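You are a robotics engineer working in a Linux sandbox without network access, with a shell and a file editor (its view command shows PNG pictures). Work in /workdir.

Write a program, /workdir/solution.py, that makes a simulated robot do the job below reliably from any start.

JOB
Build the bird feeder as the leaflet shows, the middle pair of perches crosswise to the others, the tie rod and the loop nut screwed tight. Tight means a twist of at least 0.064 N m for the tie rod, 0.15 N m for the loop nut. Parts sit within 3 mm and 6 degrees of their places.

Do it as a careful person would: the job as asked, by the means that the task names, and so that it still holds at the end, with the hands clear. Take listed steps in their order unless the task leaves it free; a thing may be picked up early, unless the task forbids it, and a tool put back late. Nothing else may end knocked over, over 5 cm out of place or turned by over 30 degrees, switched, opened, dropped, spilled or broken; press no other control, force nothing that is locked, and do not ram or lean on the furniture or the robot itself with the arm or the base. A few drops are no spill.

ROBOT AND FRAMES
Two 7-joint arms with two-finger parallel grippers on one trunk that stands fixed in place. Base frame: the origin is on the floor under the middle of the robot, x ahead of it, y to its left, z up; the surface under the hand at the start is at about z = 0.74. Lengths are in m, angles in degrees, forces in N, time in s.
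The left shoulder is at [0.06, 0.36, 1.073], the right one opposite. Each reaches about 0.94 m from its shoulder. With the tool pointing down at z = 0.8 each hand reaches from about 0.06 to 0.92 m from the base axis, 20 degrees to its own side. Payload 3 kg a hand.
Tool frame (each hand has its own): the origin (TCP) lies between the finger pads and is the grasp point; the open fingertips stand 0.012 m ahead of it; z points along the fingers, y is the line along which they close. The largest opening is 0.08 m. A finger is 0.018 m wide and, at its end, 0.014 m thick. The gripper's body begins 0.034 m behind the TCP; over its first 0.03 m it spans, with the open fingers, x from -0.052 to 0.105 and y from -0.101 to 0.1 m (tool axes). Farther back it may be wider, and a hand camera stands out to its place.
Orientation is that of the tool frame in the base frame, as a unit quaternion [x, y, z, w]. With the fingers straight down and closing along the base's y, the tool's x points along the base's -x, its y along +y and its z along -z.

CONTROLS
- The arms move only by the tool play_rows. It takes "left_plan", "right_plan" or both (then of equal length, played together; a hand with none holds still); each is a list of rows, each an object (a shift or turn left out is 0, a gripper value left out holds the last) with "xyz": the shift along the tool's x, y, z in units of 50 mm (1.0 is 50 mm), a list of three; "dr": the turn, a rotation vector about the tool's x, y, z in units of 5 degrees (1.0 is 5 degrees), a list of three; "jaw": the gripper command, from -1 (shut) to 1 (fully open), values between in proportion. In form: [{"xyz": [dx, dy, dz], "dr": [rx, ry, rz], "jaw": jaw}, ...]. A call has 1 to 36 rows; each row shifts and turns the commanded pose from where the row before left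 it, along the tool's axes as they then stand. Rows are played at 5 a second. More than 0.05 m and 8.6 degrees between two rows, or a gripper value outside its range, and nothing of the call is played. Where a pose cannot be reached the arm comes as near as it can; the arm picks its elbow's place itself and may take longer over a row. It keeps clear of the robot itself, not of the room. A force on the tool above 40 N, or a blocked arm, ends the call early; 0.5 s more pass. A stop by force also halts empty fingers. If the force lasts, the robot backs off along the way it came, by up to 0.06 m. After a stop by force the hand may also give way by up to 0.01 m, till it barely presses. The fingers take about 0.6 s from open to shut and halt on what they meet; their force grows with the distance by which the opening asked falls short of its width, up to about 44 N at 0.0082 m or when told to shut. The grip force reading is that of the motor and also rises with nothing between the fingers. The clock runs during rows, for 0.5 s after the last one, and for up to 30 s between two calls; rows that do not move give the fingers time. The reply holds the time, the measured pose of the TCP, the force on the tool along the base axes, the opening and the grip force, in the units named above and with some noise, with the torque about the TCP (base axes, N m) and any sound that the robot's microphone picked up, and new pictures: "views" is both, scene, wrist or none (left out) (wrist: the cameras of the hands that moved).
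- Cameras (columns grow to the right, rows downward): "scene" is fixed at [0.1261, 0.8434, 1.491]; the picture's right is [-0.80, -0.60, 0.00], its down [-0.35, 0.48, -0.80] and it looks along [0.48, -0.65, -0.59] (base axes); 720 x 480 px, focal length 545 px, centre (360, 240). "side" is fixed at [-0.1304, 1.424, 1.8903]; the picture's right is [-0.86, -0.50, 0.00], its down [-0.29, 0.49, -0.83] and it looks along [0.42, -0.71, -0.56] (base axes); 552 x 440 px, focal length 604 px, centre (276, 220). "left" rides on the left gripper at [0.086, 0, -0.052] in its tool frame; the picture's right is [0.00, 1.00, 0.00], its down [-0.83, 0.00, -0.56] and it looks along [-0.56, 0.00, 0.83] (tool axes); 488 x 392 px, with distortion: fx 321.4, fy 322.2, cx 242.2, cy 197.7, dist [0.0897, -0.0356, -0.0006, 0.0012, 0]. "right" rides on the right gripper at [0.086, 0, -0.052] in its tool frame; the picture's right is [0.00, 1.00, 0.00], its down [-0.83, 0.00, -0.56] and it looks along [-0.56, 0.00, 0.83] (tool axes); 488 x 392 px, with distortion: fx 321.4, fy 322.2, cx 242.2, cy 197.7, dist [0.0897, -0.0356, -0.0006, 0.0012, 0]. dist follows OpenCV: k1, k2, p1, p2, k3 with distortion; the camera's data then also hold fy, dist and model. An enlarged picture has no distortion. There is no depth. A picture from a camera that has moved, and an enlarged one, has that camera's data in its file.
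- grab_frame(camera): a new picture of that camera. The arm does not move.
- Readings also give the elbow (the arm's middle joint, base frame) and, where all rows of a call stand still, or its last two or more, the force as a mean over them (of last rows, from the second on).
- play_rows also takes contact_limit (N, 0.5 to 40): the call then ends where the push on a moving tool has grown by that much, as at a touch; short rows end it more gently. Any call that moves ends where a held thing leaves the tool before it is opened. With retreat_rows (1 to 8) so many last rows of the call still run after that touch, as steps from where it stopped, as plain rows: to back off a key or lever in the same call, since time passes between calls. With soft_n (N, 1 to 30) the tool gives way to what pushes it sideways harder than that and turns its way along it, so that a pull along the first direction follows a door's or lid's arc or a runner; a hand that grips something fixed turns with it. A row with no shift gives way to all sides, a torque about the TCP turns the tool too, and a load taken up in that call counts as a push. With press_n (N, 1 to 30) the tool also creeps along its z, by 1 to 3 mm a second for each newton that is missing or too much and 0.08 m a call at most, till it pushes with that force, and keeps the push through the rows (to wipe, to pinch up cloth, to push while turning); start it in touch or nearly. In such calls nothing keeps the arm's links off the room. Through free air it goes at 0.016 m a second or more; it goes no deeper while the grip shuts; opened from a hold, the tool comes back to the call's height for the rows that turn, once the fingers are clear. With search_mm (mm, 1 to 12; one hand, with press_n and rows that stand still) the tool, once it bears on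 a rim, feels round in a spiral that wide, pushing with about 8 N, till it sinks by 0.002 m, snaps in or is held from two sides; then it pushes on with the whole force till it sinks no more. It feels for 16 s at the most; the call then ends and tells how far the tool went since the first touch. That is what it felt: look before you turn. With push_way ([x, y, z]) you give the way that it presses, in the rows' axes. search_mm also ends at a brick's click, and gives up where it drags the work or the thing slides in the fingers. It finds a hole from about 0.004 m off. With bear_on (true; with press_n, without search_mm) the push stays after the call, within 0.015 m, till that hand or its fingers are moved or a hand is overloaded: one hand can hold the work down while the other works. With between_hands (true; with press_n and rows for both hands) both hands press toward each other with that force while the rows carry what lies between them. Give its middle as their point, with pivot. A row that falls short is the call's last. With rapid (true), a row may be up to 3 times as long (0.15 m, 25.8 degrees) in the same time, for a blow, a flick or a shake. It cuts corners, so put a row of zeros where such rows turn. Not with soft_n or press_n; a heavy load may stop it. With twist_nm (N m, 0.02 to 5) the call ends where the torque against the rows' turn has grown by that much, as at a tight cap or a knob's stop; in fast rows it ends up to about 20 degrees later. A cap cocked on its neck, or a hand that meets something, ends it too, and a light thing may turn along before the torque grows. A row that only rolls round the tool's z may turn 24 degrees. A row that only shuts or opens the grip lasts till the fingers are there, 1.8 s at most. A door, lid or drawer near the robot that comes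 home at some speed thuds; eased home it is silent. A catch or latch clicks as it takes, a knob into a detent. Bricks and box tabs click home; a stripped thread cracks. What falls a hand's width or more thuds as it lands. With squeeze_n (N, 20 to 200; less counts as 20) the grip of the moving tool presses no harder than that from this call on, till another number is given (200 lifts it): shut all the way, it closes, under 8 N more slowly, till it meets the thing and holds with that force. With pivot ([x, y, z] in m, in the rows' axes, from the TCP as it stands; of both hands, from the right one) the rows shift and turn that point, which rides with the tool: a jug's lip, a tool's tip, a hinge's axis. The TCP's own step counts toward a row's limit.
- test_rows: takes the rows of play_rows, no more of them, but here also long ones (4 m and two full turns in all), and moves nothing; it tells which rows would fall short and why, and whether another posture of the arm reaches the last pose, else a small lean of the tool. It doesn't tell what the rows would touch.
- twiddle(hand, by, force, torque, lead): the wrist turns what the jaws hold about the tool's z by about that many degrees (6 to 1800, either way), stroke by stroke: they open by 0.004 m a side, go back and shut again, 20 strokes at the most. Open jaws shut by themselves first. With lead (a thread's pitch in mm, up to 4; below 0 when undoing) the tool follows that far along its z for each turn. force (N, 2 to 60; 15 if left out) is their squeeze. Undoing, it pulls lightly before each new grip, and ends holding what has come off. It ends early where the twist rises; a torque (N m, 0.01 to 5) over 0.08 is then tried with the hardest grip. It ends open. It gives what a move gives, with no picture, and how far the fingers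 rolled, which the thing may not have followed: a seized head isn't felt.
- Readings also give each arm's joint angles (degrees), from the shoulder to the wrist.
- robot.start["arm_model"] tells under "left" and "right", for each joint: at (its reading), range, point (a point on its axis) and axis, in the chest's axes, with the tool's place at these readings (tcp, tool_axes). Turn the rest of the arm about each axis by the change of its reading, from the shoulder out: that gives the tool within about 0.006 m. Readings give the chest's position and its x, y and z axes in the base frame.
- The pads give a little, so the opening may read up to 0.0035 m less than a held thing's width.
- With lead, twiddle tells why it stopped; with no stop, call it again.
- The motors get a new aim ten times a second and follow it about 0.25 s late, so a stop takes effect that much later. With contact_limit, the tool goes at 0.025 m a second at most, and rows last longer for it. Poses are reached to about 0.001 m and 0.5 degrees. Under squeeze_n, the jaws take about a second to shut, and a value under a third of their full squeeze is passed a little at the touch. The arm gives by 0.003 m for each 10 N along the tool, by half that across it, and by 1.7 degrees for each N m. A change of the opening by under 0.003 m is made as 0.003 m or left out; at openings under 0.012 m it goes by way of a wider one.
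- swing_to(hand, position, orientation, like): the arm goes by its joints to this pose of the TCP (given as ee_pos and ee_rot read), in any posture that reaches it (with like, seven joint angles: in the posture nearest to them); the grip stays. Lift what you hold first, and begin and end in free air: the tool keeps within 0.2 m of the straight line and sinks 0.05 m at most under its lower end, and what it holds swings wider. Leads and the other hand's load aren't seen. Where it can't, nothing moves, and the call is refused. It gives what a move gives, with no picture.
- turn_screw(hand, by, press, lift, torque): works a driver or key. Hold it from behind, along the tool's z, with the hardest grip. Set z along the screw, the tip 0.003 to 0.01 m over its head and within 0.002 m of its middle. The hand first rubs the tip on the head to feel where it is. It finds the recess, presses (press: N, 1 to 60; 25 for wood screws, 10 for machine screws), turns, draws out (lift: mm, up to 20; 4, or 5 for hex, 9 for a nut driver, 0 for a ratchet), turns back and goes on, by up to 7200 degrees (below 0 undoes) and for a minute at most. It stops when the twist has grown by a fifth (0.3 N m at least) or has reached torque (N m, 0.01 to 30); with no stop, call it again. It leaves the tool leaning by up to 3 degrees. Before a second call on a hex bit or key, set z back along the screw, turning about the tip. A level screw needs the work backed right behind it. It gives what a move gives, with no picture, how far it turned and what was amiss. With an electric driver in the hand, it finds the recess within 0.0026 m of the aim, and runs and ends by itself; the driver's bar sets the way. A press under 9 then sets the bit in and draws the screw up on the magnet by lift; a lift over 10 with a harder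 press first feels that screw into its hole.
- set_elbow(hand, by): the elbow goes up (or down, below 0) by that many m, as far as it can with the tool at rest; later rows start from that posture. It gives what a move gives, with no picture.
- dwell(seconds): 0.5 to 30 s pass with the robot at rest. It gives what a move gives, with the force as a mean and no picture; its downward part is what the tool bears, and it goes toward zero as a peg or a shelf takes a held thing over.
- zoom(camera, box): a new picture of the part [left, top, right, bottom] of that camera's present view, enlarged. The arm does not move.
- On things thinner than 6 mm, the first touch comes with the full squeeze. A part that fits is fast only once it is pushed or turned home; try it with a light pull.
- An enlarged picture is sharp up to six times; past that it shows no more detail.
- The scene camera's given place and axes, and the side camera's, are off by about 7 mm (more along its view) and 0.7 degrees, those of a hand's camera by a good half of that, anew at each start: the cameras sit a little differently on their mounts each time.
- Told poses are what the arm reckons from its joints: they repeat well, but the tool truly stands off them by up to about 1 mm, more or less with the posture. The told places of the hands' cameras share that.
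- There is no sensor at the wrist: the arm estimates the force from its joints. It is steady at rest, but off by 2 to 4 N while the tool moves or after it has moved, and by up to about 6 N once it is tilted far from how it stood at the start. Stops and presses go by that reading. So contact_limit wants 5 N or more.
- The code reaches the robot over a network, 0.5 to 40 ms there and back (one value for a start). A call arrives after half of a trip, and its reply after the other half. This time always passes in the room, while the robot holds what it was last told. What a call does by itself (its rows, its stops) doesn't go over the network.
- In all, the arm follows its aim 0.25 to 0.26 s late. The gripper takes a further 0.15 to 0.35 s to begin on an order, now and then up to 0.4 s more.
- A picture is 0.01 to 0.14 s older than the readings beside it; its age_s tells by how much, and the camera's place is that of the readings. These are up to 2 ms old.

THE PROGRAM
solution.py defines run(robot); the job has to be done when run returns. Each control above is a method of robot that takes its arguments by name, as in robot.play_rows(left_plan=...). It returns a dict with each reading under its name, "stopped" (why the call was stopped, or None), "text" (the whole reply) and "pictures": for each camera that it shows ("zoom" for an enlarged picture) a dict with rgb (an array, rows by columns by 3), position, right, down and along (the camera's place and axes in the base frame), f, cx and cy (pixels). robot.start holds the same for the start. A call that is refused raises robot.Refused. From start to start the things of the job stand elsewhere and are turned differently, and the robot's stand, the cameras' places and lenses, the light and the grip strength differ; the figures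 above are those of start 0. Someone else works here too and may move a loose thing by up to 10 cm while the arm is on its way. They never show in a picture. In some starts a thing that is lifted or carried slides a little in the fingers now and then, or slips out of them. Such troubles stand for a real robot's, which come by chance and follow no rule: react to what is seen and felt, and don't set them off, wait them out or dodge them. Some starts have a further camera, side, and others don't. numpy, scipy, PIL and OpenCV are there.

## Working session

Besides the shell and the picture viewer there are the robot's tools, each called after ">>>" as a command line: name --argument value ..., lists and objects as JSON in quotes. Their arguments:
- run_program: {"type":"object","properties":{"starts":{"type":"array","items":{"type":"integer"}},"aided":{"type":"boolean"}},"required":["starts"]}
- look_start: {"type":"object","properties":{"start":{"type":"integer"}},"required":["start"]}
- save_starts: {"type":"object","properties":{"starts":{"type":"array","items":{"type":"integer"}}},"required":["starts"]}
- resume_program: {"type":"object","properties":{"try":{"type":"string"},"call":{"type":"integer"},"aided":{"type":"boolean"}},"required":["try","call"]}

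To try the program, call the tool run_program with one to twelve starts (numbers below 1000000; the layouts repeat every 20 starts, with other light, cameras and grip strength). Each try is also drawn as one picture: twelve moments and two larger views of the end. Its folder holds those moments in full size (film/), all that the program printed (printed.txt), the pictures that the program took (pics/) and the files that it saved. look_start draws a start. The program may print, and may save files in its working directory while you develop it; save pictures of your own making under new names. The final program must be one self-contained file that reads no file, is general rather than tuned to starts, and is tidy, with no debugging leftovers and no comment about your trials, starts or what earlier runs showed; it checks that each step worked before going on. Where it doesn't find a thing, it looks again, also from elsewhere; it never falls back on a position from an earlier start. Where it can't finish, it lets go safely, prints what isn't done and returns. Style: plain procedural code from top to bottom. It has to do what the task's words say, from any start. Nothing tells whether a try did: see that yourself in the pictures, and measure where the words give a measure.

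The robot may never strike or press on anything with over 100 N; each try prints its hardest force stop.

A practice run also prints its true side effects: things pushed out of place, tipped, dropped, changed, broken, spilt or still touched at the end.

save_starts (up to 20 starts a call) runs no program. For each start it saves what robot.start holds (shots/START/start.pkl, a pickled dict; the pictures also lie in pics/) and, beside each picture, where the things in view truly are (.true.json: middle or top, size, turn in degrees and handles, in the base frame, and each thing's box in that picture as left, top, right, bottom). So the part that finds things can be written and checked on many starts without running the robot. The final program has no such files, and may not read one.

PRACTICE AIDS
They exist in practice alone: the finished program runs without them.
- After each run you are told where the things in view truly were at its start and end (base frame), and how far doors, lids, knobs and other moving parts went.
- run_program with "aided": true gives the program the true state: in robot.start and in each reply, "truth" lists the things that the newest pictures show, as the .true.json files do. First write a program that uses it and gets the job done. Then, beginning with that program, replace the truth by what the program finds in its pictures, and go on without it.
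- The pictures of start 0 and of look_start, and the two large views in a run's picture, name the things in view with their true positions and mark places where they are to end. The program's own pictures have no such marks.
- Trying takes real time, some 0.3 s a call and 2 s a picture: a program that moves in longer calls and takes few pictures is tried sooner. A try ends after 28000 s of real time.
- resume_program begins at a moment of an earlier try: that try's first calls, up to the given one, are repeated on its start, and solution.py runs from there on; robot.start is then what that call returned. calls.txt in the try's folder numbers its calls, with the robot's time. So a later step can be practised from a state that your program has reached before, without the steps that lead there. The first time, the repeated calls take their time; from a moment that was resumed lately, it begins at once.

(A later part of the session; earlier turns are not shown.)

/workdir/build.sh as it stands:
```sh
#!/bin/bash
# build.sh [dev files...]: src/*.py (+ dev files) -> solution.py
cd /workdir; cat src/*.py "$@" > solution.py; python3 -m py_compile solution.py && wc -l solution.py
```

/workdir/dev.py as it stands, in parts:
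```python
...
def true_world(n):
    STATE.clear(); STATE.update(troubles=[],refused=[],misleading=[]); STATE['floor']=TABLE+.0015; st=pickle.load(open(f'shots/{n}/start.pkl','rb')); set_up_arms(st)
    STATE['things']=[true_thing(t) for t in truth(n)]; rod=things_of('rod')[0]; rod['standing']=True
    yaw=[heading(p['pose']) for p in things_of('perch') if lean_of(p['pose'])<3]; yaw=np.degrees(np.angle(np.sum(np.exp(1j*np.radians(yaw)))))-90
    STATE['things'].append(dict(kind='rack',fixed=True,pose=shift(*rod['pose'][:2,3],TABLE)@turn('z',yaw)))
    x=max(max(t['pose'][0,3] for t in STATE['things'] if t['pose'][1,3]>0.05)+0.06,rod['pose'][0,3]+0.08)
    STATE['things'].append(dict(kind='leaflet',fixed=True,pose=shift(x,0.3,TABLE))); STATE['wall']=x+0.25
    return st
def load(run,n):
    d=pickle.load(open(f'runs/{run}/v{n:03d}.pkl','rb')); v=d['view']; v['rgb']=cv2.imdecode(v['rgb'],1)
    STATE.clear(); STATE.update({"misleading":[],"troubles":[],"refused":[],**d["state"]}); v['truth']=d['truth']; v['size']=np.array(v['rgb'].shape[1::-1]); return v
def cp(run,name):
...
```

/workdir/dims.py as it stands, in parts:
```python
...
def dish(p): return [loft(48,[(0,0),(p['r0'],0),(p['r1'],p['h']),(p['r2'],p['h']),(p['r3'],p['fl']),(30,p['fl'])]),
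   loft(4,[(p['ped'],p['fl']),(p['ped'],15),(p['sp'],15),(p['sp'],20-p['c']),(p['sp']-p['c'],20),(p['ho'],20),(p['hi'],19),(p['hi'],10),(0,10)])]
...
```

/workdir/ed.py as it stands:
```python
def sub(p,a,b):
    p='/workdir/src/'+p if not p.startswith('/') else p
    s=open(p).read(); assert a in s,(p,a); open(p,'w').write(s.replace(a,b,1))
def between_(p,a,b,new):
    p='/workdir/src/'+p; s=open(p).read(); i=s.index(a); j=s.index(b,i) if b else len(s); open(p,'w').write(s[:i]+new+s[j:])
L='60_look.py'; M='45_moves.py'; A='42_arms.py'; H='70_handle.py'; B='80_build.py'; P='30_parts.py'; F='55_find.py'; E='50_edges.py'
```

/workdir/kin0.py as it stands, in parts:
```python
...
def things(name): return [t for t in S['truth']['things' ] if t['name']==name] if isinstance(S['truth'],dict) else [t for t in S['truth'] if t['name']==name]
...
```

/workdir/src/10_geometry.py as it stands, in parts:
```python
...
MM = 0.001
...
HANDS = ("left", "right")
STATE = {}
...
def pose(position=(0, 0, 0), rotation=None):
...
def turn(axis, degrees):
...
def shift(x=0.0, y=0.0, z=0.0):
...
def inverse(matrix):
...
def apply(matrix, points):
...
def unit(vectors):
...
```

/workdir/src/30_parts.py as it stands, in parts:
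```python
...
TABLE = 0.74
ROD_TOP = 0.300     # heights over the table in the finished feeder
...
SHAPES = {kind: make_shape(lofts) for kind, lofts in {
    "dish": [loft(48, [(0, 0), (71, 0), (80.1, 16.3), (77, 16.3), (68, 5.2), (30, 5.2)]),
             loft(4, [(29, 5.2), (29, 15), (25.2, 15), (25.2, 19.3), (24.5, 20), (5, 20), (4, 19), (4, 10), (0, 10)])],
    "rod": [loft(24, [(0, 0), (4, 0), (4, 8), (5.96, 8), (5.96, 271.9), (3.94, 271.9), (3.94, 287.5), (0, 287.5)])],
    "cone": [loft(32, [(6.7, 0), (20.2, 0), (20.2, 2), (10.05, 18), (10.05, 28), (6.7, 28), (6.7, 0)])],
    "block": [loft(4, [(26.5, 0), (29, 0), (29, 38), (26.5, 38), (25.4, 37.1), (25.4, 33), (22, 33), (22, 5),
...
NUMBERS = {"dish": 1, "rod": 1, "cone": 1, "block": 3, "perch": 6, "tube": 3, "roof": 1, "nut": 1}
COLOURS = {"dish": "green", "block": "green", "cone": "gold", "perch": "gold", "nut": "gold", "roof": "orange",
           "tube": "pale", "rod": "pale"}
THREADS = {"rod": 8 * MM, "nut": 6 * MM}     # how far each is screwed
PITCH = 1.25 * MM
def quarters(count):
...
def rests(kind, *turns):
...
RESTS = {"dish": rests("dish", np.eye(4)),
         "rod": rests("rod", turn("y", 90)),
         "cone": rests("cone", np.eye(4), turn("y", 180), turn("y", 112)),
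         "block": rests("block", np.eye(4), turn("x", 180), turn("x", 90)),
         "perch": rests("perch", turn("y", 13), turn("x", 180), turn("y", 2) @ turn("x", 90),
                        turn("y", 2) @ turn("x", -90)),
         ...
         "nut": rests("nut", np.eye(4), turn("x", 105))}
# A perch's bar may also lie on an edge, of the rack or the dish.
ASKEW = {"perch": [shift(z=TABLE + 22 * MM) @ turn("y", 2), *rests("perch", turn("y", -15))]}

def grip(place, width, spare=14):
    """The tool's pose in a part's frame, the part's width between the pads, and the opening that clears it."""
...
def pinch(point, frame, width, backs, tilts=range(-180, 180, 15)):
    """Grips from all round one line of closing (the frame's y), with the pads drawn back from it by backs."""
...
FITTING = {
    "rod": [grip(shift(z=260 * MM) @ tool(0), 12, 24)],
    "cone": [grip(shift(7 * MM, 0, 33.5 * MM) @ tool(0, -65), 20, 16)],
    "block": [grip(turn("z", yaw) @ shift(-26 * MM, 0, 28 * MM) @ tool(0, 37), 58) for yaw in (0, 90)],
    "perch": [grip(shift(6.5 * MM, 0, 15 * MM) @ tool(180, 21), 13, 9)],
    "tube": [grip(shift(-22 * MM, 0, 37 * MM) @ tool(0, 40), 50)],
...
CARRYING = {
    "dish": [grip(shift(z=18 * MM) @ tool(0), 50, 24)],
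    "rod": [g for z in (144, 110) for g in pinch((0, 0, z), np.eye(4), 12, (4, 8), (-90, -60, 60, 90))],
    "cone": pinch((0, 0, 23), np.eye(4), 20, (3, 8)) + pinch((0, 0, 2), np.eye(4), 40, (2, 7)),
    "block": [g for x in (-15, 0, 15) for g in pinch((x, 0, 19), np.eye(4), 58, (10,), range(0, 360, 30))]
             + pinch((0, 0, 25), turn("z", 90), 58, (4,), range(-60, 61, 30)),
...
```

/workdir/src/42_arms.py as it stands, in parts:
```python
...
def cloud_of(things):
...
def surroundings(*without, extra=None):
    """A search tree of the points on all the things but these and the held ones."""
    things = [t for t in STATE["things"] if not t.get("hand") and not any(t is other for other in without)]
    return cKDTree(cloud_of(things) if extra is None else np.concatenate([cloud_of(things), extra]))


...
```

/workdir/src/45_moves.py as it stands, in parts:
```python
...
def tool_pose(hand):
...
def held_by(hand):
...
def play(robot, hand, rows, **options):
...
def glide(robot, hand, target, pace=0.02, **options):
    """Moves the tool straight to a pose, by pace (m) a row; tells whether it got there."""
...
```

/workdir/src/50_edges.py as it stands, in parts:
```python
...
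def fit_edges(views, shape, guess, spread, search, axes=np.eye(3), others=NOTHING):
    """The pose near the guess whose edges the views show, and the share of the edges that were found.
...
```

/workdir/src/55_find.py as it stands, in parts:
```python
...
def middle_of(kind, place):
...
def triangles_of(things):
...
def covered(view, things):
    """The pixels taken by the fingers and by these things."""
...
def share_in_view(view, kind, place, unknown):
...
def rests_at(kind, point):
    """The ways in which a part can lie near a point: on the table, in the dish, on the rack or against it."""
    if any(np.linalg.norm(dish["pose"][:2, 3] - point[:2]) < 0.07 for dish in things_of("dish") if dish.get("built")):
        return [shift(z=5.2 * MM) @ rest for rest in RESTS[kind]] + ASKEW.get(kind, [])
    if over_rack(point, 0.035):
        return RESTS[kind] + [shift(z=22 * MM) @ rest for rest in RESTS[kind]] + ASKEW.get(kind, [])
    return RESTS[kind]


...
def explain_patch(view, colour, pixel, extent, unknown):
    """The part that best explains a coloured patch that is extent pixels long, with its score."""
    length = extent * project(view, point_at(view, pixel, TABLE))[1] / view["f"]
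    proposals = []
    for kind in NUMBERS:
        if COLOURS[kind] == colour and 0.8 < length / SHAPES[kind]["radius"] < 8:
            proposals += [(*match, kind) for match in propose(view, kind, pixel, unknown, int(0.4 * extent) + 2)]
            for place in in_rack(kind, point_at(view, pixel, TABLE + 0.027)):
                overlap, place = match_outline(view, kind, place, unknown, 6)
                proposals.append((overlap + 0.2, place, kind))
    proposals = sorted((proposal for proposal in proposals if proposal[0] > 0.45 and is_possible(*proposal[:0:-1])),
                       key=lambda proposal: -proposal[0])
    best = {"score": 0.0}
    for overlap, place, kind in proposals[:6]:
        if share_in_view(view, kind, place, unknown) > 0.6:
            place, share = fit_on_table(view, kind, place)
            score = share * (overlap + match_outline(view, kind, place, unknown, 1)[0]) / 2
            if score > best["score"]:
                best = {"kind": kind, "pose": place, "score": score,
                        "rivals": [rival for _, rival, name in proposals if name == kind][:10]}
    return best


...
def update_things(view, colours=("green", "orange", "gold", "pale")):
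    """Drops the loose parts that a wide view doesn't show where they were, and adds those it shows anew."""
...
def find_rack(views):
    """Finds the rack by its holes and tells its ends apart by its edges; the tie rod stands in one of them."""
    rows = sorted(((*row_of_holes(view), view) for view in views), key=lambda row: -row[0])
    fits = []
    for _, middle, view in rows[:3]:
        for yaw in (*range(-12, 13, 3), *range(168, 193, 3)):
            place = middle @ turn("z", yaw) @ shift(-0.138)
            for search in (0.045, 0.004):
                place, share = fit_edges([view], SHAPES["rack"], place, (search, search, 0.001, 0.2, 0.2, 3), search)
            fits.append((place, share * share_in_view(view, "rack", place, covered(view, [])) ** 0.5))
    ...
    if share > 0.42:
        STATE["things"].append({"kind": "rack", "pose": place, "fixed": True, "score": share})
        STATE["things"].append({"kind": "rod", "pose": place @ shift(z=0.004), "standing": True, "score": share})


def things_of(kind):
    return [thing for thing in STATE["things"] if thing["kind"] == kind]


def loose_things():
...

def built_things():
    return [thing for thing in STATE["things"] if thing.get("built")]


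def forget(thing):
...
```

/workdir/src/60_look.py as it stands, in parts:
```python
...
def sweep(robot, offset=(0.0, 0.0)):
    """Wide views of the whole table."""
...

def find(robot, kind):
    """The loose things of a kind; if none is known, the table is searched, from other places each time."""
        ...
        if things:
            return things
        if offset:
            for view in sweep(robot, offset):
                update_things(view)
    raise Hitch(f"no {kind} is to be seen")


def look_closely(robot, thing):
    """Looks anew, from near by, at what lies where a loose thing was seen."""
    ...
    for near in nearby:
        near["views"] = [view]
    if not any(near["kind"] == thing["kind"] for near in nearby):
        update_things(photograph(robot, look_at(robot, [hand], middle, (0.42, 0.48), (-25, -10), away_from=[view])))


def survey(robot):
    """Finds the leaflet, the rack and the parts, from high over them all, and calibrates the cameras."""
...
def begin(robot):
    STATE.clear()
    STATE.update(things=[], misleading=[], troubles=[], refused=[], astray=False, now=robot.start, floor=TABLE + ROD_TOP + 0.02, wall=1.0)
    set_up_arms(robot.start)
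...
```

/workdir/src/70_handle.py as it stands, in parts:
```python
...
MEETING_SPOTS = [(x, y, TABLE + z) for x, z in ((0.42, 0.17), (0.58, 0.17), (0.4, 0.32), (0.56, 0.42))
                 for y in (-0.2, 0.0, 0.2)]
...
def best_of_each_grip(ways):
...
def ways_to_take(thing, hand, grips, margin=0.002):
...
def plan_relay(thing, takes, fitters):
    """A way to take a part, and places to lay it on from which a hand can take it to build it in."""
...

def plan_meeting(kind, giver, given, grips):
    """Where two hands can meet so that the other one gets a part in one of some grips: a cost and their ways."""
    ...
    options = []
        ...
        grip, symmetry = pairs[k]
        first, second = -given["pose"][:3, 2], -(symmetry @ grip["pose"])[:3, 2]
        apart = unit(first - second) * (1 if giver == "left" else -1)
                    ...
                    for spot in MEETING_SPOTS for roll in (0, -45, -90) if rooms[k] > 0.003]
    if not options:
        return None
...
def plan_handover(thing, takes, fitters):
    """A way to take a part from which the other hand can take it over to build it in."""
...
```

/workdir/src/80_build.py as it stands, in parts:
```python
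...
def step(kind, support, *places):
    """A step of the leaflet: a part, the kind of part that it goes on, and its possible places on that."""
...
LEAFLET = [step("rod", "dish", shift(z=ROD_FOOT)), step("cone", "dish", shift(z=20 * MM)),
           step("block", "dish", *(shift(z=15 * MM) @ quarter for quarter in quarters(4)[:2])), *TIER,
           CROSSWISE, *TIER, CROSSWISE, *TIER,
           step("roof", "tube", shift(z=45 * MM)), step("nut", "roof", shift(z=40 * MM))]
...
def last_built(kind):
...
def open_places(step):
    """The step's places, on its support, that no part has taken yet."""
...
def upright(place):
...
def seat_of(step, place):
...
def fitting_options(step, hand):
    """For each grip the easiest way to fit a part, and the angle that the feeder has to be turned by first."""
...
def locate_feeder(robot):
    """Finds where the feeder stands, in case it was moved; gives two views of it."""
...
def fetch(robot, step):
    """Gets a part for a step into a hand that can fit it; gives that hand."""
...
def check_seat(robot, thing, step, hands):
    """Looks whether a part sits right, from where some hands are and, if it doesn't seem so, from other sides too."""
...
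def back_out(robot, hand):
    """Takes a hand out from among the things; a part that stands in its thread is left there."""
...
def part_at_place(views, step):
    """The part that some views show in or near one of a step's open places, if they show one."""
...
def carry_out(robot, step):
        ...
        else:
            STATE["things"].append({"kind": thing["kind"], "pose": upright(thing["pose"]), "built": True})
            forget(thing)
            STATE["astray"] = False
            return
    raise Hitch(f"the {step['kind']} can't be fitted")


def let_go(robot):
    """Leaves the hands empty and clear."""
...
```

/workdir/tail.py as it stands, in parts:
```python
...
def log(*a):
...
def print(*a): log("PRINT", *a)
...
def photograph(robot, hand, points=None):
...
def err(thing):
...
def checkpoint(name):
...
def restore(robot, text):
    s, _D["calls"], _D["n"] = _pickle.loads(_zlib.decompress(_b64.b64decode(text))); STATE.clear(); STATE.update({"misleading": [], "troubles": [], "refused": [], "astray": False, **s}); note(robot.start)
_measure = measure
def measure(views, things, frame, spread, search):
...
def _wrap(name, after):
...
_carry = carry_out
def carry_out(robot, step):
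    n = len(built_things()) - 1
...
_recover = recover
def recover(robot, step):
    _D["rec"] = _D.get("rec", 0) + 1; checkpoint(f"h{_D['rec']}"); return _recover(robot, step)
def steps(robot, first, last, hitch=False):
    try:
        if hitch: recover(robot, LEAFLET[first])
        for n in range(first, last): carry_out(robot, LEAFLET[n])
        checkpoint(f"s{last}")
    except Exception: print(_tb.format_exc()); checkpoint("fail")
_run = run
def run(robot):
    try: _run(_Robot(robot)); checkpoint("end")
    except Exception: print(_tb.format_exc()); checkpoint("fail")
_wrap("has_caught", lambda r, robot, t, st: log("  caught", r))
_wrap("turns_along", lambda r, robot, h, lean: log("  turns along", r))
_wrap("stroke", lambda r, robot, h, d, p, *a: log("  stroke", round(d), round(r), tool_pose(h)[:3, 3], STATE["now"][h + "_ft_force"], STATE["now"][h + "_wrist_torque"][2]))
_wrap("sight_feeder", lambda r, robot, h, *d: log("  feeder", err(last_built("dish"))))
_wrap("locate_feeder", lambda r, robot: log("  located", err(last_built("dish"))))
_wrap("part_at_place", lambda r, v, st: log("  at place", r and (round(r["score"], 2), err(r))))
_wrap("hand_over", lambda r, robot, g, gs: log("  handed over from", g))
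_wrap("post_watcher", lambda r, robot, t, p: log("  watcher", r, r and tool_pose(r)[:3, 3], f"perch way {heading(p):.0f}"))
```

View /workdir/v/a.png

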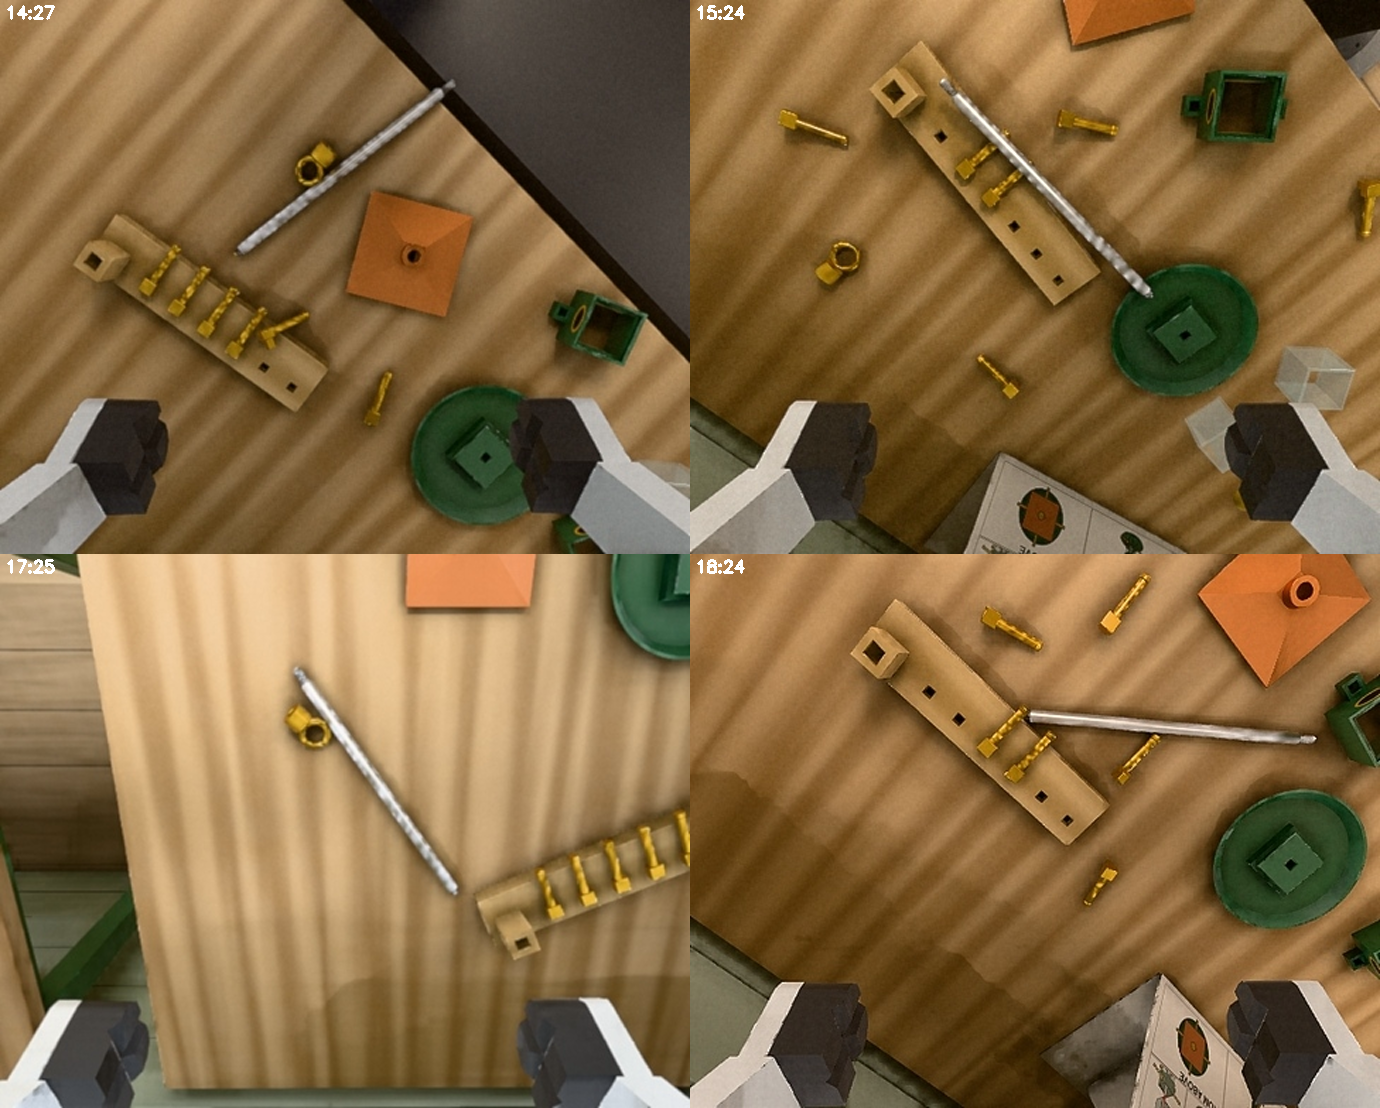

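```bash
cd /workdir && cat > t34.py <<'E'
exec(open('dev.py').read())
for s in map(int,sys.argv[1:]):
    run=f'026_start{s}'; n=len(glob.glob(f'runs/{run}/v*.pkl'))
    views=[load(run,k) for k in range(n-7,n+1)]; cp(run,'swept'); t0=time.time()
    for v in views: update_things(v)
    t=[t for v in views for t in v['truth'] if t['name']=='tie rod']
    print(s,'truth',t[:1] and (t[0]['centre'],t[0]['yaw'],t[0]['tilt']),f'{time.time()-t0:.0f}s')
    for r in things_of('rod'): print('   ',middle_of('rod',r['pose']),r['pose'][:3,2],round(r['score'],2),len(r.get('rivals',[])))
    print('   ',[(t['kind'],round(t['score'],2)) for t in loose_things()])
    pickle.dump((dict(STATE),[{k:x for k,x in v.items() if k not in('masks','slopes')} for v in views]),open(f'v/rod{s}.pkl','wb'))
E
python3 t34.py 14 15 17 18 16 19; cat src/50_edges.py | sed -n 60,161p
```

```text
14 truth ([0.302, -0.218, 0.746], -98.0, 90) 8s
    [ 0.3021 -0.2184  0.7454] [-0.9919  0.1272 -0.0023] 0.7 1
    [('perch', 0.76), ('perch', 0.57), ('perch', 0.78), ('tube', 0.77), ('cone', 0.78), ('block', 0.39), ('block', 0.4), ('tube', 0.68), ('tube', 0.73), ('block', 0.43), ('perch', 0.64), ('perch', 0.72), ('block', 0.47), ('nut', 0.58), ('roof', 0.72), ('perch', 0.41), ('rod', 0.7)]
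15 truth ([0.605, -0.187, 0.772], 0.0, 86) 11s
    [ 0.6085 -0.1165  0.7458] [ 0.0003 -1.     -0.0008] 0.52 4
    [('block', 0.52), ('cone', 0.84), ('perch', 0.45), ('tube', 0.67), ('tube', 0.69), ('tube', 0.74), ('block', 0.46), ('block', 0.63), ('perch', 0.67), ('perch', 0.65), ('perch', 0.87), ('perch', 0.71), ('perch', 0.55), ('nut', 0.58), ('tube', 0.45), ('roof', 0.89), ('tube', 0.41), ('rod', 0.52)]
17 truth ([0.625, -0.377, 0.746], -54.0, 90) 4s
    [ 0.6274 -0.3789  0.7436] [-0.8044 -0.594  -0.0103] 0.8 2
    [('block', 0.65), ('perch', 0.67), ('perch', 0.55), ('perch', 0.7), ('perch', 0.65), ('perch', 0.64), ('perch', 0.6), ('tube', 0.71), ('tube', 0.8), ('tube', 0.69), ('cone', 0.69), ('block', 0.76), ('block', 0.59), ('block', 0.5), ('nut', 0.66), ('block', 0.36), ('roof', 0.89), ('rod', 0.8)]
18 truth ([0.509, -0.128, 0.746], -140.0, 90) 5s
    [ 0.5088 -0.1263  0.7442] [-0.6434  0.7655 -0.0076] 0.75 2
    [('block', 0.35), ('perch', 0.66), ('perch', 0.62), ('perch', 0.47), ('tube', 0.63), ('tube', 0.76), ('block', 0.49), ('cone', 0.81), ('tube', 0.65), ('block', 0.47), ('roof', 0.86), ('perch', 0.63), ('perch', 0.69), ('perch', 0.74), ('block', 0.38), ('nut', 0.55), ('rod', 0.75)]
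16 truth ([0.084, -0.195, 0.174], -79.0, 2) 17s
    [('block', 0.44), ('block', 0.47), ('block', 0.38), ('roof', 0.88), ('nut', 0.62), ('perch', 0.46), ('perch', 0.79), ('perch', 0.61), ('perch', 0.38), ('tube', 0.76), ('cone', 0.74), ('tube', 0.66), ('tube', 0.7), ('perch', 0.61), ('perch', 0.73), ('block', 0.37), ('block', 0.32), ('perch', 0.53), ('tube', 0.36), ('perch', 0.43), ('perch', 0.36)]
19 truth ([0.223, 0.262, 0.006], -131.0, 90) 4s
    [('block', 0.55), ('perch', 0.64), ('perch', 0.64), ('perch', 0.63), ('perch', 0.69), ('perch', 0.68), ('tube', 0.84), ('block', 0.48), ('block', 0.6), ('cone', 0.81), ('tube', 0.77), ('tube', 0.57), ('nut', 0.6), ('perch', 0.5), ('roof', 0.91), ('block', 0.4)]
def edge_normals(view, place, points, directions):
    pixels = project(view, apply(place, points))[0]
    along = unit(project(view, apply(place, points + directions * 1e-4))[0] - pixels)
    return pixels, along[:, ::-1] * [1, -1]


def edge_strength(view, pixels, normals):
    """How clearly (0 to 1) the picture has an edge with these normals at these pixels."""
    if "slopes" not in view:
        image = cv2.GaussianBlur(np.sqrt(view["rgb"].astype(np.float32) + 10) * 22, (0, 0), 1.0)
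        slopes = [cv2.Sobel(image, cv2.CV_32F, *order, ksize=3) / 8 for order in ((1, 0), (0, 1))]
        view["slopes"] = slopes
        view["grain"] = max(0.25, float(np.median(np.linalg.norm(slopes[0], axis=2))))
    x, y = pixels[..., 0].astype(np.float32), pixels[..., 1].astype(np.float32)
    dx, dy = (cv2.remap(slope, x, y, cv2.INTER_LINEAR) for slope in view["slopes"])
    nx, ny = normals[:, 0, None, None], normals[:, 1, None, None]
    across = np.linalg.norm(dx * nx + dy * ny, axis=-1) - 0.7 * np.linalg.norm(dx * ny - dy * nx, axis=-1)
    across = np.maximum(across - view["grain"], 0)
    return across / (across + 3 * view["grain"] + 1.5)


def match_edges(view, pixels, normals, reach):
    """For each point the offset along its normal to the likeliest edge within reach, and that edge's strength."""
    steps = np.arange(-int(2 * reach) - 4, int(2 * reach) + 5) * 0.5
    strength = edge_strength(view, pixels[:, None] + normals[:, None] * steps[:, None], normals)
    before, here, after = strength[:, :-2], strength[:, 1:-1], strength[:, 2:]
    merit = here * ((here > before) & (here >= after)) * np.exp(-(steps[1:-1] / reach) ** 2)
    best = (np.arange(len(pixels)), merit.argmax(1))
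    fine = 0.25 * (after[best] - before[best]) / np.maximum(2 * here[best] - before[best] - after[best], 1e-6)
    return steps[1:-1][best[1]] + np.clip(fine, -0.25, 0.25), here[best] * (merit[best] > 0)


def edge_slopes(view, place, points, normals):
    """How far (pixels) each edge moves with a shift and a turn (base axes, about the place's origin)."""
    world = apply(place, points)
    local = (world - view["pose"][:3, 3]) @ view["pose"][:3, :3]
    slope = np.column_stack([normals, -np.sum(normals * local[:, :2], 1) / local[:, 2]]) * view["f"] / local[:, 2:]
    slope = slope @ view["pose"][:3, :3].T
    return np.hstack([slope, np.cross(world - place[:3, 3], slope)])


def rough_offsets(view, pixels, normals, slopes, reach):
    """Offsets that lay the points best on edges: a slide within reach, and the two likeliest changes of outline."""
    pitch = max(1.5, reach / 11)
    steps = np.arange(-round(reach / pitch), round(reach / pitch) + 1) * pitch
    slides = np.stack(np.meshgrid(steps, steps), -1).reshape(-1, 2)
    slopes = slopes - normals @ np.linalg.lstsq(normals, slopes, rcond=None)[0]
    modes, sizes = np.linalg.svd(slopes, full_matrices=False)[:2]
    counts = np.minimum((sizes[:2] / np.sqrt(len(pixels)) * 0.8).astype(int), (5, 3))
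    every, best = slice(None, None, 1 + len(pixels) // 130), (-1.0, None)
    for steps in np.ndindex(*(2 * counts + 1)):
        amounts = (steps - counts) * 1.7 / (counts + 0.5)
        offsets = modes[:, :2] @ (sizes[:2] * amounts)
        score = edge_strength(view, (pixels + normals * offsets[:, None])[every, None] + slides, normals[every]).mean(0)
        score *= 1 - 0.15 * np.sum(slides ** 2, 1) / reach ** 2 - 0.03 * amounts @ amounts
        if score.max() > best[0]:
            best = (score.max(), offsets + normals @ slides[score.argmax()])
    return best[1]


def edge_equations(view, place, points, directions, reach):
    """Weighted equations for the shift and turn that lay each point on the likeliest edge within reach."""
    pixels, normals = edge_normals(view, place, points, directions)
    offsets, strength = match_edges(view, pixels, normals, reach)
    scale = np.sqrt(strength / (1 + (offsets / (0.4 * reach)) ** 2) * 40 / max(len(points), 150)) / max(0.3 * reach, 0.5)
    return edge_slopes(view, place, points, normals) * scale[:, None], offsets * scale


def rough_equations(view, place, points, directions, basis, search):
    pixels, normals = edge_normals(view, place, points, directions)
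    slopes = edge_slopes(view, place, points, normals)
    reach = max(search * view["f"] / project(view, apply(place, points))[1].mean(), 2.0)
    scale = 5 / np.sqrt(max(len(points), 150))
    return slopes * scale, rough_offsets(view, pixels, normals, slopes @ basis, reach) * scale


def fit_edges(views, shape, guess, spread, search, axes=np.eye(3), others=NOTHING):
    """The pose near the guess whose edges the views show, and the share of the edges that were found.

    spread: how far the guess may be off along (m) and about (degrees) the base's axes, or the given ones.
    search: how far (m) from the guess the edges are looked for. others: triangles that may hide edges.
    """
    basis = np.kron(np.eye(2), axes) * np.r_[spread[:3], np.radians(spread[3:])]
    amounts, place, found = np.zeros(6), guess, 0.0
    for stage in (None, 5.0, 3.5, 2.5, 1.8):
        samples = [(view, *edge_samples(view, shape, place, others)) for view in views]
        samples = [sample for sample in samples if len(sample[1]) >= 12]
        if not samples:
            return guess, 0.0
        for _ in range(3 if stage else 1):
            equations = [edge_equations(view, place, *edges, stage) if stage
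                         else rough_equations(view, place, *edges, basis, search) for view, *edges in samples]
            matrix, offsets = np.vstack([e[0] for e in equations]) @ basis, np.concatenate([e[1] for e in equations])
            amounts = amounts + np.linalg.solve(matrix.T @ matrix + np.eye(6), matrix.T @ offsets - amounts)
            change = basis @ amounts
            place = pose(guess[:3, 3] + change[:3], twist(change)[:3, :3] @ guess[:3, :3])
    matches = [match_edges(view, *edge_normals(view, place, points, directions), 1.5)
               for view, points, directions in samples]
    found = np.mean(np.concatenate([(np.abs(offset) < 1.2) & (strength > 0.2) for offset, strength in matches]))
    return place, float(found)
```

```bash
cd /workdir && cat > t35.py <<'E'
exec(open('dev.py').read())
def test(run,ks):
    views=[load(run,k) for k in ks]; rack=things_of('rack')[0]; g=rack['pose']@shift(z=.004); out=[]
    oth=triangles_of([rack])
    for v in views:
        if share_in_view(v,'rod',g,covered(v,[]))>0.6:
            out.append(round(fit_edges([v],SHAPES['rod'],g,(.001,.001,.001,2,2,.01),0.012,others=oth)[1],2))
    print(run,out,'joint',round(fit_edges(views,SHAPES['rod'],g,(.001,.001,.001,2,2,.01),0.012,others=oth)[1],2))
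test('025_start22',range(21,29)); test('025_start22',range(29,37)); test('025_start22',range(37,45))
for s in range(14,20):
    run=f'026_start{s}'; n=len(glob.glob(f'runs/{run}/v*.pkl')); test(run,range(n-7,n+1))
print('survey views (standing)')
for s in range(14,20):
    run=f'026_start{s}'; n=len(glob.glob(f'runs/{run}/v*.pkl')); views=[load(run,k) for k in range(1,9)]; cp(run,'s0')
    for v in views: v['pose']=v['told']@STATE['mount',v['hand']]
    rack=things_of('rack')[0]; g=rack['pose']@shift(z=.004); oth=triangles_of([rack])
    print(run,[round(fit_edges([v],SHAPES['rod'],g,(.001,.001,.001,2,2,.01),0.012,others=oth)[1],2) for v in views if share_in_view(v,'rod',g,covered(v,[]))>0.6],round(fit_edges(views,SHAPES['rod'],g,(.001,.001,.001,2,2,.01),0.012,others=oth)[1],2))
E
python3 t35.py
```

```text
025_start22 [0.57, 0.6] joint 0.59
025_start22 [0.61, 0.62] joint 0.61
025_start22 [0.56, 0.59] joint 0.58
026_start14 [0.28, 0.14] joint 0.23
026_start15 [0.06, 0.15] joint 0.1
026_start16 [0.09, 0.2] joint 0.19
026_start17 [0.42] joint 0.36
026_start18 [0.08, 0.16] joint 0.11
026_start19 [0.18, 0.09] joint 0.11
survey views (standing)
026_start14 [0.63, 0.82] 0.57
026_start15 [0.68, 0.54] 0.6
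026_start16 [0.64, 0.6] 0.61
026_start17 [0.63] 0.54
026_start18 [0.81, 0.63] 0.72
026_start19 [0.68, 0.78] 0.72
```

```bash
cd /workdir && python3 - <<'E'
exec(open('ed.py').read())
sub(A,'''    return cKDTree(cloud_of(things) if extra is None else np.concatenate([cloud_of(things), extra]))''',
'''    cloud = cloud_of(things + STATE["shunned"])
    return cKDTree(cloud if extra is None else np.concatenate([cloud, extra]))''')
sub(L,'''    STATE.update(things=[], misleading=[], troubles=[], refused=[], astray=False, now=robot.start, floor=TABLE + ROD_TOP + 0.02, wall=1.0)''',
'''    STATE.update(now=robot.start, things=[], shunned=[], misleading=[], troubles=[], refused=[], astray=False,
                 floor=TABLE + ROD_TOP + 0.02, wall=1.0)''')
sub(F,'''    for kind in NUMBERS:
        if COLOURS''','''    for kind in filter(is_wanted, NUMBERS):
        if COLOURS''')
sub(F,'''        STATE["things"].append({"kind": "rack", "pose": place, "fixed": True, "score": share})
        STATE["things"].append({"kind": "rod", "pose": place @ shift(z=0.004), "standing": True, "score": share})
''','''        STATE["things"].append({"kind": "rack", "pose": place, "fixed": True, "score": share})
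        expect_rod_in_stand()


def expect_rod_in_stand():
    for rack in things_of("rack"):
        STATE["things"].append({"kind": "rod", "pose": rack["pose"] @ shift(z=0.004), "standing": True, "score": 0.6})
''')
sub(F,'''def built_things():''','''def is_wanted(kind):
    """Whether a part of some kind may still lie about."""
    return sum(any(map(thing.get, ("standing", "built", "hand"))) for thing in things_of(kind)) < NUMBERS[kind]


def built_things():''')
sub(F,'''    if any(np.linalg.norm(dish["pose"][:2, 3] - point[:2]) < 0.07''','''    if kind == "rod":
        return RESTS[kind] + ASKEW[kind]
    if any(np.linalg.norm(dish["pose"][:2, 3] - point[:2]) < 0.07''')
sub(P,'''# A perch's bar may also lie on an edge, of the rack or the dish.
ASKEW = {"perch": [shift(z=TABLE + 22 * MM) @ turn("y", 2), *rests("perch", turn("y", -15))]}''',
'''# A perch's bar may also lie on an edge, of the rack or the dish, and the tie rod may lie across other things.
ASKEW = {"perch": [shift(z=TABLE + 22 * MM) @ turn("y", 2), *rests("perch", turn("y", -15))],
         "rod": [shift(z=25 * MM) @ RESTS["rod"][0], *rests("rod", turn("y", 84), turn("y", 96))]}''')
sub(P,'''[g for z in (144, 110) for g in pinch((0, 0, z), np.eye(4), 12, (4, 8), (-90, -60, 60, 90))]''','''[g for z in (144, 120, 168) for g in pinch((0, 0, z), np.eye(4), 12, (6,), (-90, 90))]''')
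sub(L,'''def find(robot, kind):''','''def search(robot, offset=(0.0, 0.0)):
    """Looks over the whole table for the loose parts, and whether the tie rod is in its stand."""
    views = sweep(robot, offset)
    for rod in [rod for rod in things_of("rod") if rod.get("standing")]:
        if measure(views, [rod], rod["pose"], (1, 1, 1, 2, 2, 0.01), 12)[1] < 0.45:
            forget(rod)
    for view in views:
        update_things(view)


def find(robot, kind):''')
sub(L,'''        if offset:
            for view in sweep(robot, offset):
                update_things(view)
''','''        if offset:
            search(robot, offset)
''')
sub(L,'''def look_closely(robot, thing):''','''def tell_ends_apart(robot, hand, rod):
    """Finds which way round the tie rod lies, by the lengths of its two threads."""
    views = [photograph(robot, hand, apply(rod["pose"], [(0, 0, z - 0.02), (0, 0, z + 0.02)])) for z in (0.01, 0.28)]
    middle, fits = shift(*SHAPES["rod"]["middle"]), []
    for guess in (rod["pose"], rod["pose"] @ middle @ turn("x", 180) @ inverse(middle)):
        rod["pose"] = guess
        motion, share = measure(views, [rod], guess @ middle, (2, 2, 4, 1, 1, 0.01), 6)
        fits.append((share, motion @ guess))
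    rod["pose"], rod["rivals"] = max(fits, key=lambda fit: fit[0])[1], []


def look_closely(robot, thing):''')
sub(L,'''        near["views"] = [view]
''','''        near["views"] = [view]
        if near["kind"] == "rod":
            tell_ends_apart(robot, hand, near)
''')
between_(B,'def recover(','def carry_out','''def recover(robot, step):
    """Backs the hands out and looks at everything anew; gives the step's part if that turns out to be in place."""
    kind = step["kind"]
    for hand in HANDS:
        back_out(robot, hand)
    for thing in STATE["things"]:
        thing["views"] = []
    for thing in things_of(kind):
        if not thing.get("hand") and ("to turn" in thing or thing.get("standing") or thing.get("misplaced")):
            forget(thing)
            STATE["astray"] = True
    if not STATE["astray"]:
        locate_feeder(robot)
        return None
    if not things_of("rod"):
        expect_rod_in_stand()
    STATE["shunned"] = [{"kind": kind, "pose": seat_of(step, place)} for place in open_places(step)]
    views = locate_feeder(robot)
    thing = part_at_place(views, step)
    STATE["shunned"] = []
    if thing is None:
        for view in views:
            update_things(view)
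        search(robot)
    elif kind in THREADS:
        left = thing["pose"][2, 3] - seat_of(step, step["places"][0])[2, 3]
        STATE["things"].append({**thing, "to turn": max(left / PITCH * 360, 0), "standing": True})
    else:
        STATE["things"].append(thing)
        if check_seat(robot, thing, step, []):
            return thing
        thing.update({"misplaced": True, "on rod": kind != "perch"})
    STATE["astray"] = False
    return None


def count_as_built(thing):
    """Notes a part as built in; once all of its kind are, what else was taken for one is dropped."""
    kind = thing["kind"]
    STATE["things"].append({"kind": kind, "pose": upright(thing["pose"]), "built": True})
    complete = sum(part["kind"] == kind for part in built_things()) == NUMBERS[kind]
    for part in things_of(kind):
        if part is thing or complete and not part.get("built"):
            forget(part)
    STATE["astray"] = False


''')
sub(B,'''            STATE["things"].append({"kind": thing["kind"], "pose": upright(thing["pose"]), "built": True})
            forget(thing)
            STATE["astray"] = False
            return
''','''            count_as_built(thing)
            return
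''')
E
sed -i 's/"misleading":\[\],/"misleading":[],"shunned":[],/; s/STATE.update(troubles=\[\],/STATE.update(shunned=[],troubles=[],/' dev.py; sed -i 's/STATE.update({"misleading": \[\], /STATE.update({"misleading": [], "shunned": [], /' tail.py
python3 t34.py 14 15 17 18 | grep -v "^    \[("
cat > t36.py <<'E'
exec(open('dev.py').read())
for s in (14,15,17,18):
    S,views=pickle.load(open(f'v/rod{s}.pkl','rb')); STATE.clear(); STATE.update(S); t=time.time()
    thing=max(things_of('rod'),key=lambda r:r['score']); kind='rod'
    fits={hand: fitting_options(LEAFLET[0], hand) for hand in HANDS}; fitters = {hand: [way["grip"] for way in ways] for hand, ways in fits.items() if ways}
    ways=[way for hand in HANDS for way in ways_to_take(thing, hand, FITTING[kind] + CARRYING[kind], 0.0005)]
    takes = sorted(best_of_each_grip(sorted(ways, key=cost_of)), key=cost_of)
    print(s,list(fitters),[(w['hand'],round(w['cost'],1)) for w in takes],plan_relay(thing,takes,fitters)); f=plan_handover(thing,takes,fitters)
    print('  ',f and (f['hand'],f['grip']['pose'][:3,3]),time.time()-t)
E
python3 t36.py
```

```text
14 truth ([0.302, -0.218, 0.746], -98.0, 90) 12s
    [ 0.3021 -0.2184  0.7454] [-0.9919  0.1272 -0.0023] 0.7 4
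15 truth ([0.605, -0.187, 0.772], 0.0, 86) 19s
    [ 0.6085 -0.1165  0.7458] [ 0.0003 -1.     -0.0008] 0.52 8
17 truth ([0.625, -0.377, 0.746], -54.0, 90) 7s
    [ 0.6274 -0.3789  0.7436] [-0.8044 -0.594  -0.0103] 0.8 8
18 truth ([0.509, -0.128, 0.746], -140.0, 90) 9s
    [ 0.5088 -0.1263  0.7442] [-0.6434  0.7655 -0.0076] 0.75 8
14 ['left', 'right'] [] None
   None 0.1648421287536621
15 ['left', 'right'] [] None
   None 0.16627216339111328
17 ['left', 'right'] [] None
   None 0.17750763893127441
18 ['left', 'right'] [] None
   None 0.1675560474395752
```

```bash
cd /workdir && sed -i 's/np.eye(4), 12, (6,), (-90, 90))/np.eye(4), 12, (6, 8.5), (-90, 90))/' src/30_parts.py && python3 t36.py
```

```text
14 ['left', 'right'] [('left', np.float64(1.2)), ('left', np.float64(1.2))] None
   ('left', array([-0.0085,  0.    ,  0.168 ])) 1.0327370166778564
15 ['left', 'right'] [] None
   None 0.17363429069519043
17 ['left', 'right'] [('right', np.float64(1.9)), ('right', np.float64(1.9)), ('right', np.float64(2.2)), ('right', np.float64(2.2)), ('right', np.float64(2.4)), ('right', np.float64(2.4)), ('right', np.float64(2.5)), ('right', np.float64(2.5)), ('right', np.float64(2.7)), ('right', np.float64(2.7)), ('right', np.float64(3.0)), ('right', np.float64(3.0))] None
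   ('right', array([0.0085, 0.    , 0.12  ])) 1.852471113204956
18 ['left', 'right'] [('left', np.float64(1.7)), ('left', np.float64(1.7)), ('right', np.float64(1.8)), ('right', np.float64(1.8)), ('left', np.float64(2.0)), ('left', np.float64(2.0)), ('right', np.float64(2.1)), ('right', np.float64(2.1))] None
   ('right', array([ 0.0085, -0.    ,  0.168 ])) 2.0258584022521973
```

```bash
cd /workdir && python3 - <<'E'
exec(open('ed.py').read())
between_(H,'''        first, second = -given["pose"][:3, 2]''','''    if not options:''','''        options += [(grip, symmetry, shift(*spot) @ place, 0.004 / rooms[k] + 3 * (spot[2] - TABLE))
                    for place in meeting_poses(kind, giver, given["pose"], symmetry @ grip["pose"])
                    for spot in MEETING_SPOTS if rooms[k] > 0.003]
''')
sub(H,'''def plan_meeting(''','''def meeting_poses(kind, giver, given, taken):
    """A part's poses, round the origin, in which two tools hold it from their own sides; the tie rod hangs upright."""
    middle = (given[:3, 3] + taken[:3, 3]) / 2
    if kind == "rod":
        return [quarter @ shift(*-middle) for quarter in quarters(8)]
    apart = unit(taken[:3, 2] - given[:3, 2]) * (1 if giver == "left" else -1)
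    both = unit(-given[:3, 2] - taken[:3, 2] + 0.02 * np.cross(apart, (0.3, 0.5, 0.8)))
    frame = pose(middle, np.column_stack([np.cross(apart, both), apart, both]))
    return [turn("y", roll) @ inverse(frame) for roll in (0, -45, -90)]


def plan_meeting(''')
E
python3 t36.py | cut -c1-200
cat > d_drop.py <<'E'

def _run(robot):
    begin(robot); survey(robot); checkpoint("s0")
    hand = fetch(robot, LEAFLET[0])
    a, b = tool_pose(hand), last_built("dish")["pose"]
    share = (0.25, 0.55, 0.85)[int(abs(b[0, 3]) * 1e4) % 3]
    if b[0, 3] > 0.615: glide(robot, hand, shift(z=-0.05) @ a, 0.008)
    else: glide(robot, hand, shift(*(share * (b[:2, 3] - a[:2, 3])), 0.01) @ a)
    log("drop at", share, tool_pose(hand)[:3, 3])
    thing = held_by(hand); forget(thing); play(robot, hand, [{"jaw": 0.0}, {"xyz": [0, 0.3, -0.6]}, {"xyz": [0, 0.3, -0.6]}] + [{}] * 10)
    STATE["way out", hand] = []; STATE["astray"] = True
    steps(robot, 0, 1, hitch=True)
    let_go(robot)
_wrap("tell_ends_apart", lambda r, robot, h, rod: log("  ends", rod["pose"][:3, 2], err(rod)))
E
./build.sh tail.py d_drop.py
```

```text
14 ['left', 'right'] [('left', np.float64(1.2)), ('left', np.float64(1.2))] None
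   ('left', array([ 0.0085, -0.    ,  0.168 ])) 1.1482219696044922
15 ['left', 'right'] [] None
   None 0.20831894874572754
17 ['left', 'right'] [('right', np.float64(1.9)), ('right', np.float64(1.9)), ('right', np.float64(2.2)), ('right', np.float64(2.2)), ('right', np.float64(2.4)), ('right', np.float64(2.4)), ('right', 
   ('right', array([-0.0085,  0.    ,  0.12  ])) 1.635718822479248
18 ['left', 'right'] [('left', np.float64(1.7)), ('left', np.float64(1.7)), ('right', np.float64(1.8)), ('right', np.float64(1.8)), ('left', np.float64(2.0)), ('left', np.float64(2.0)), ('right', np.f
   ('left', array([0.0085, 0.    , 0.168 ])) 1.97294020652771
2442 solution.py
```

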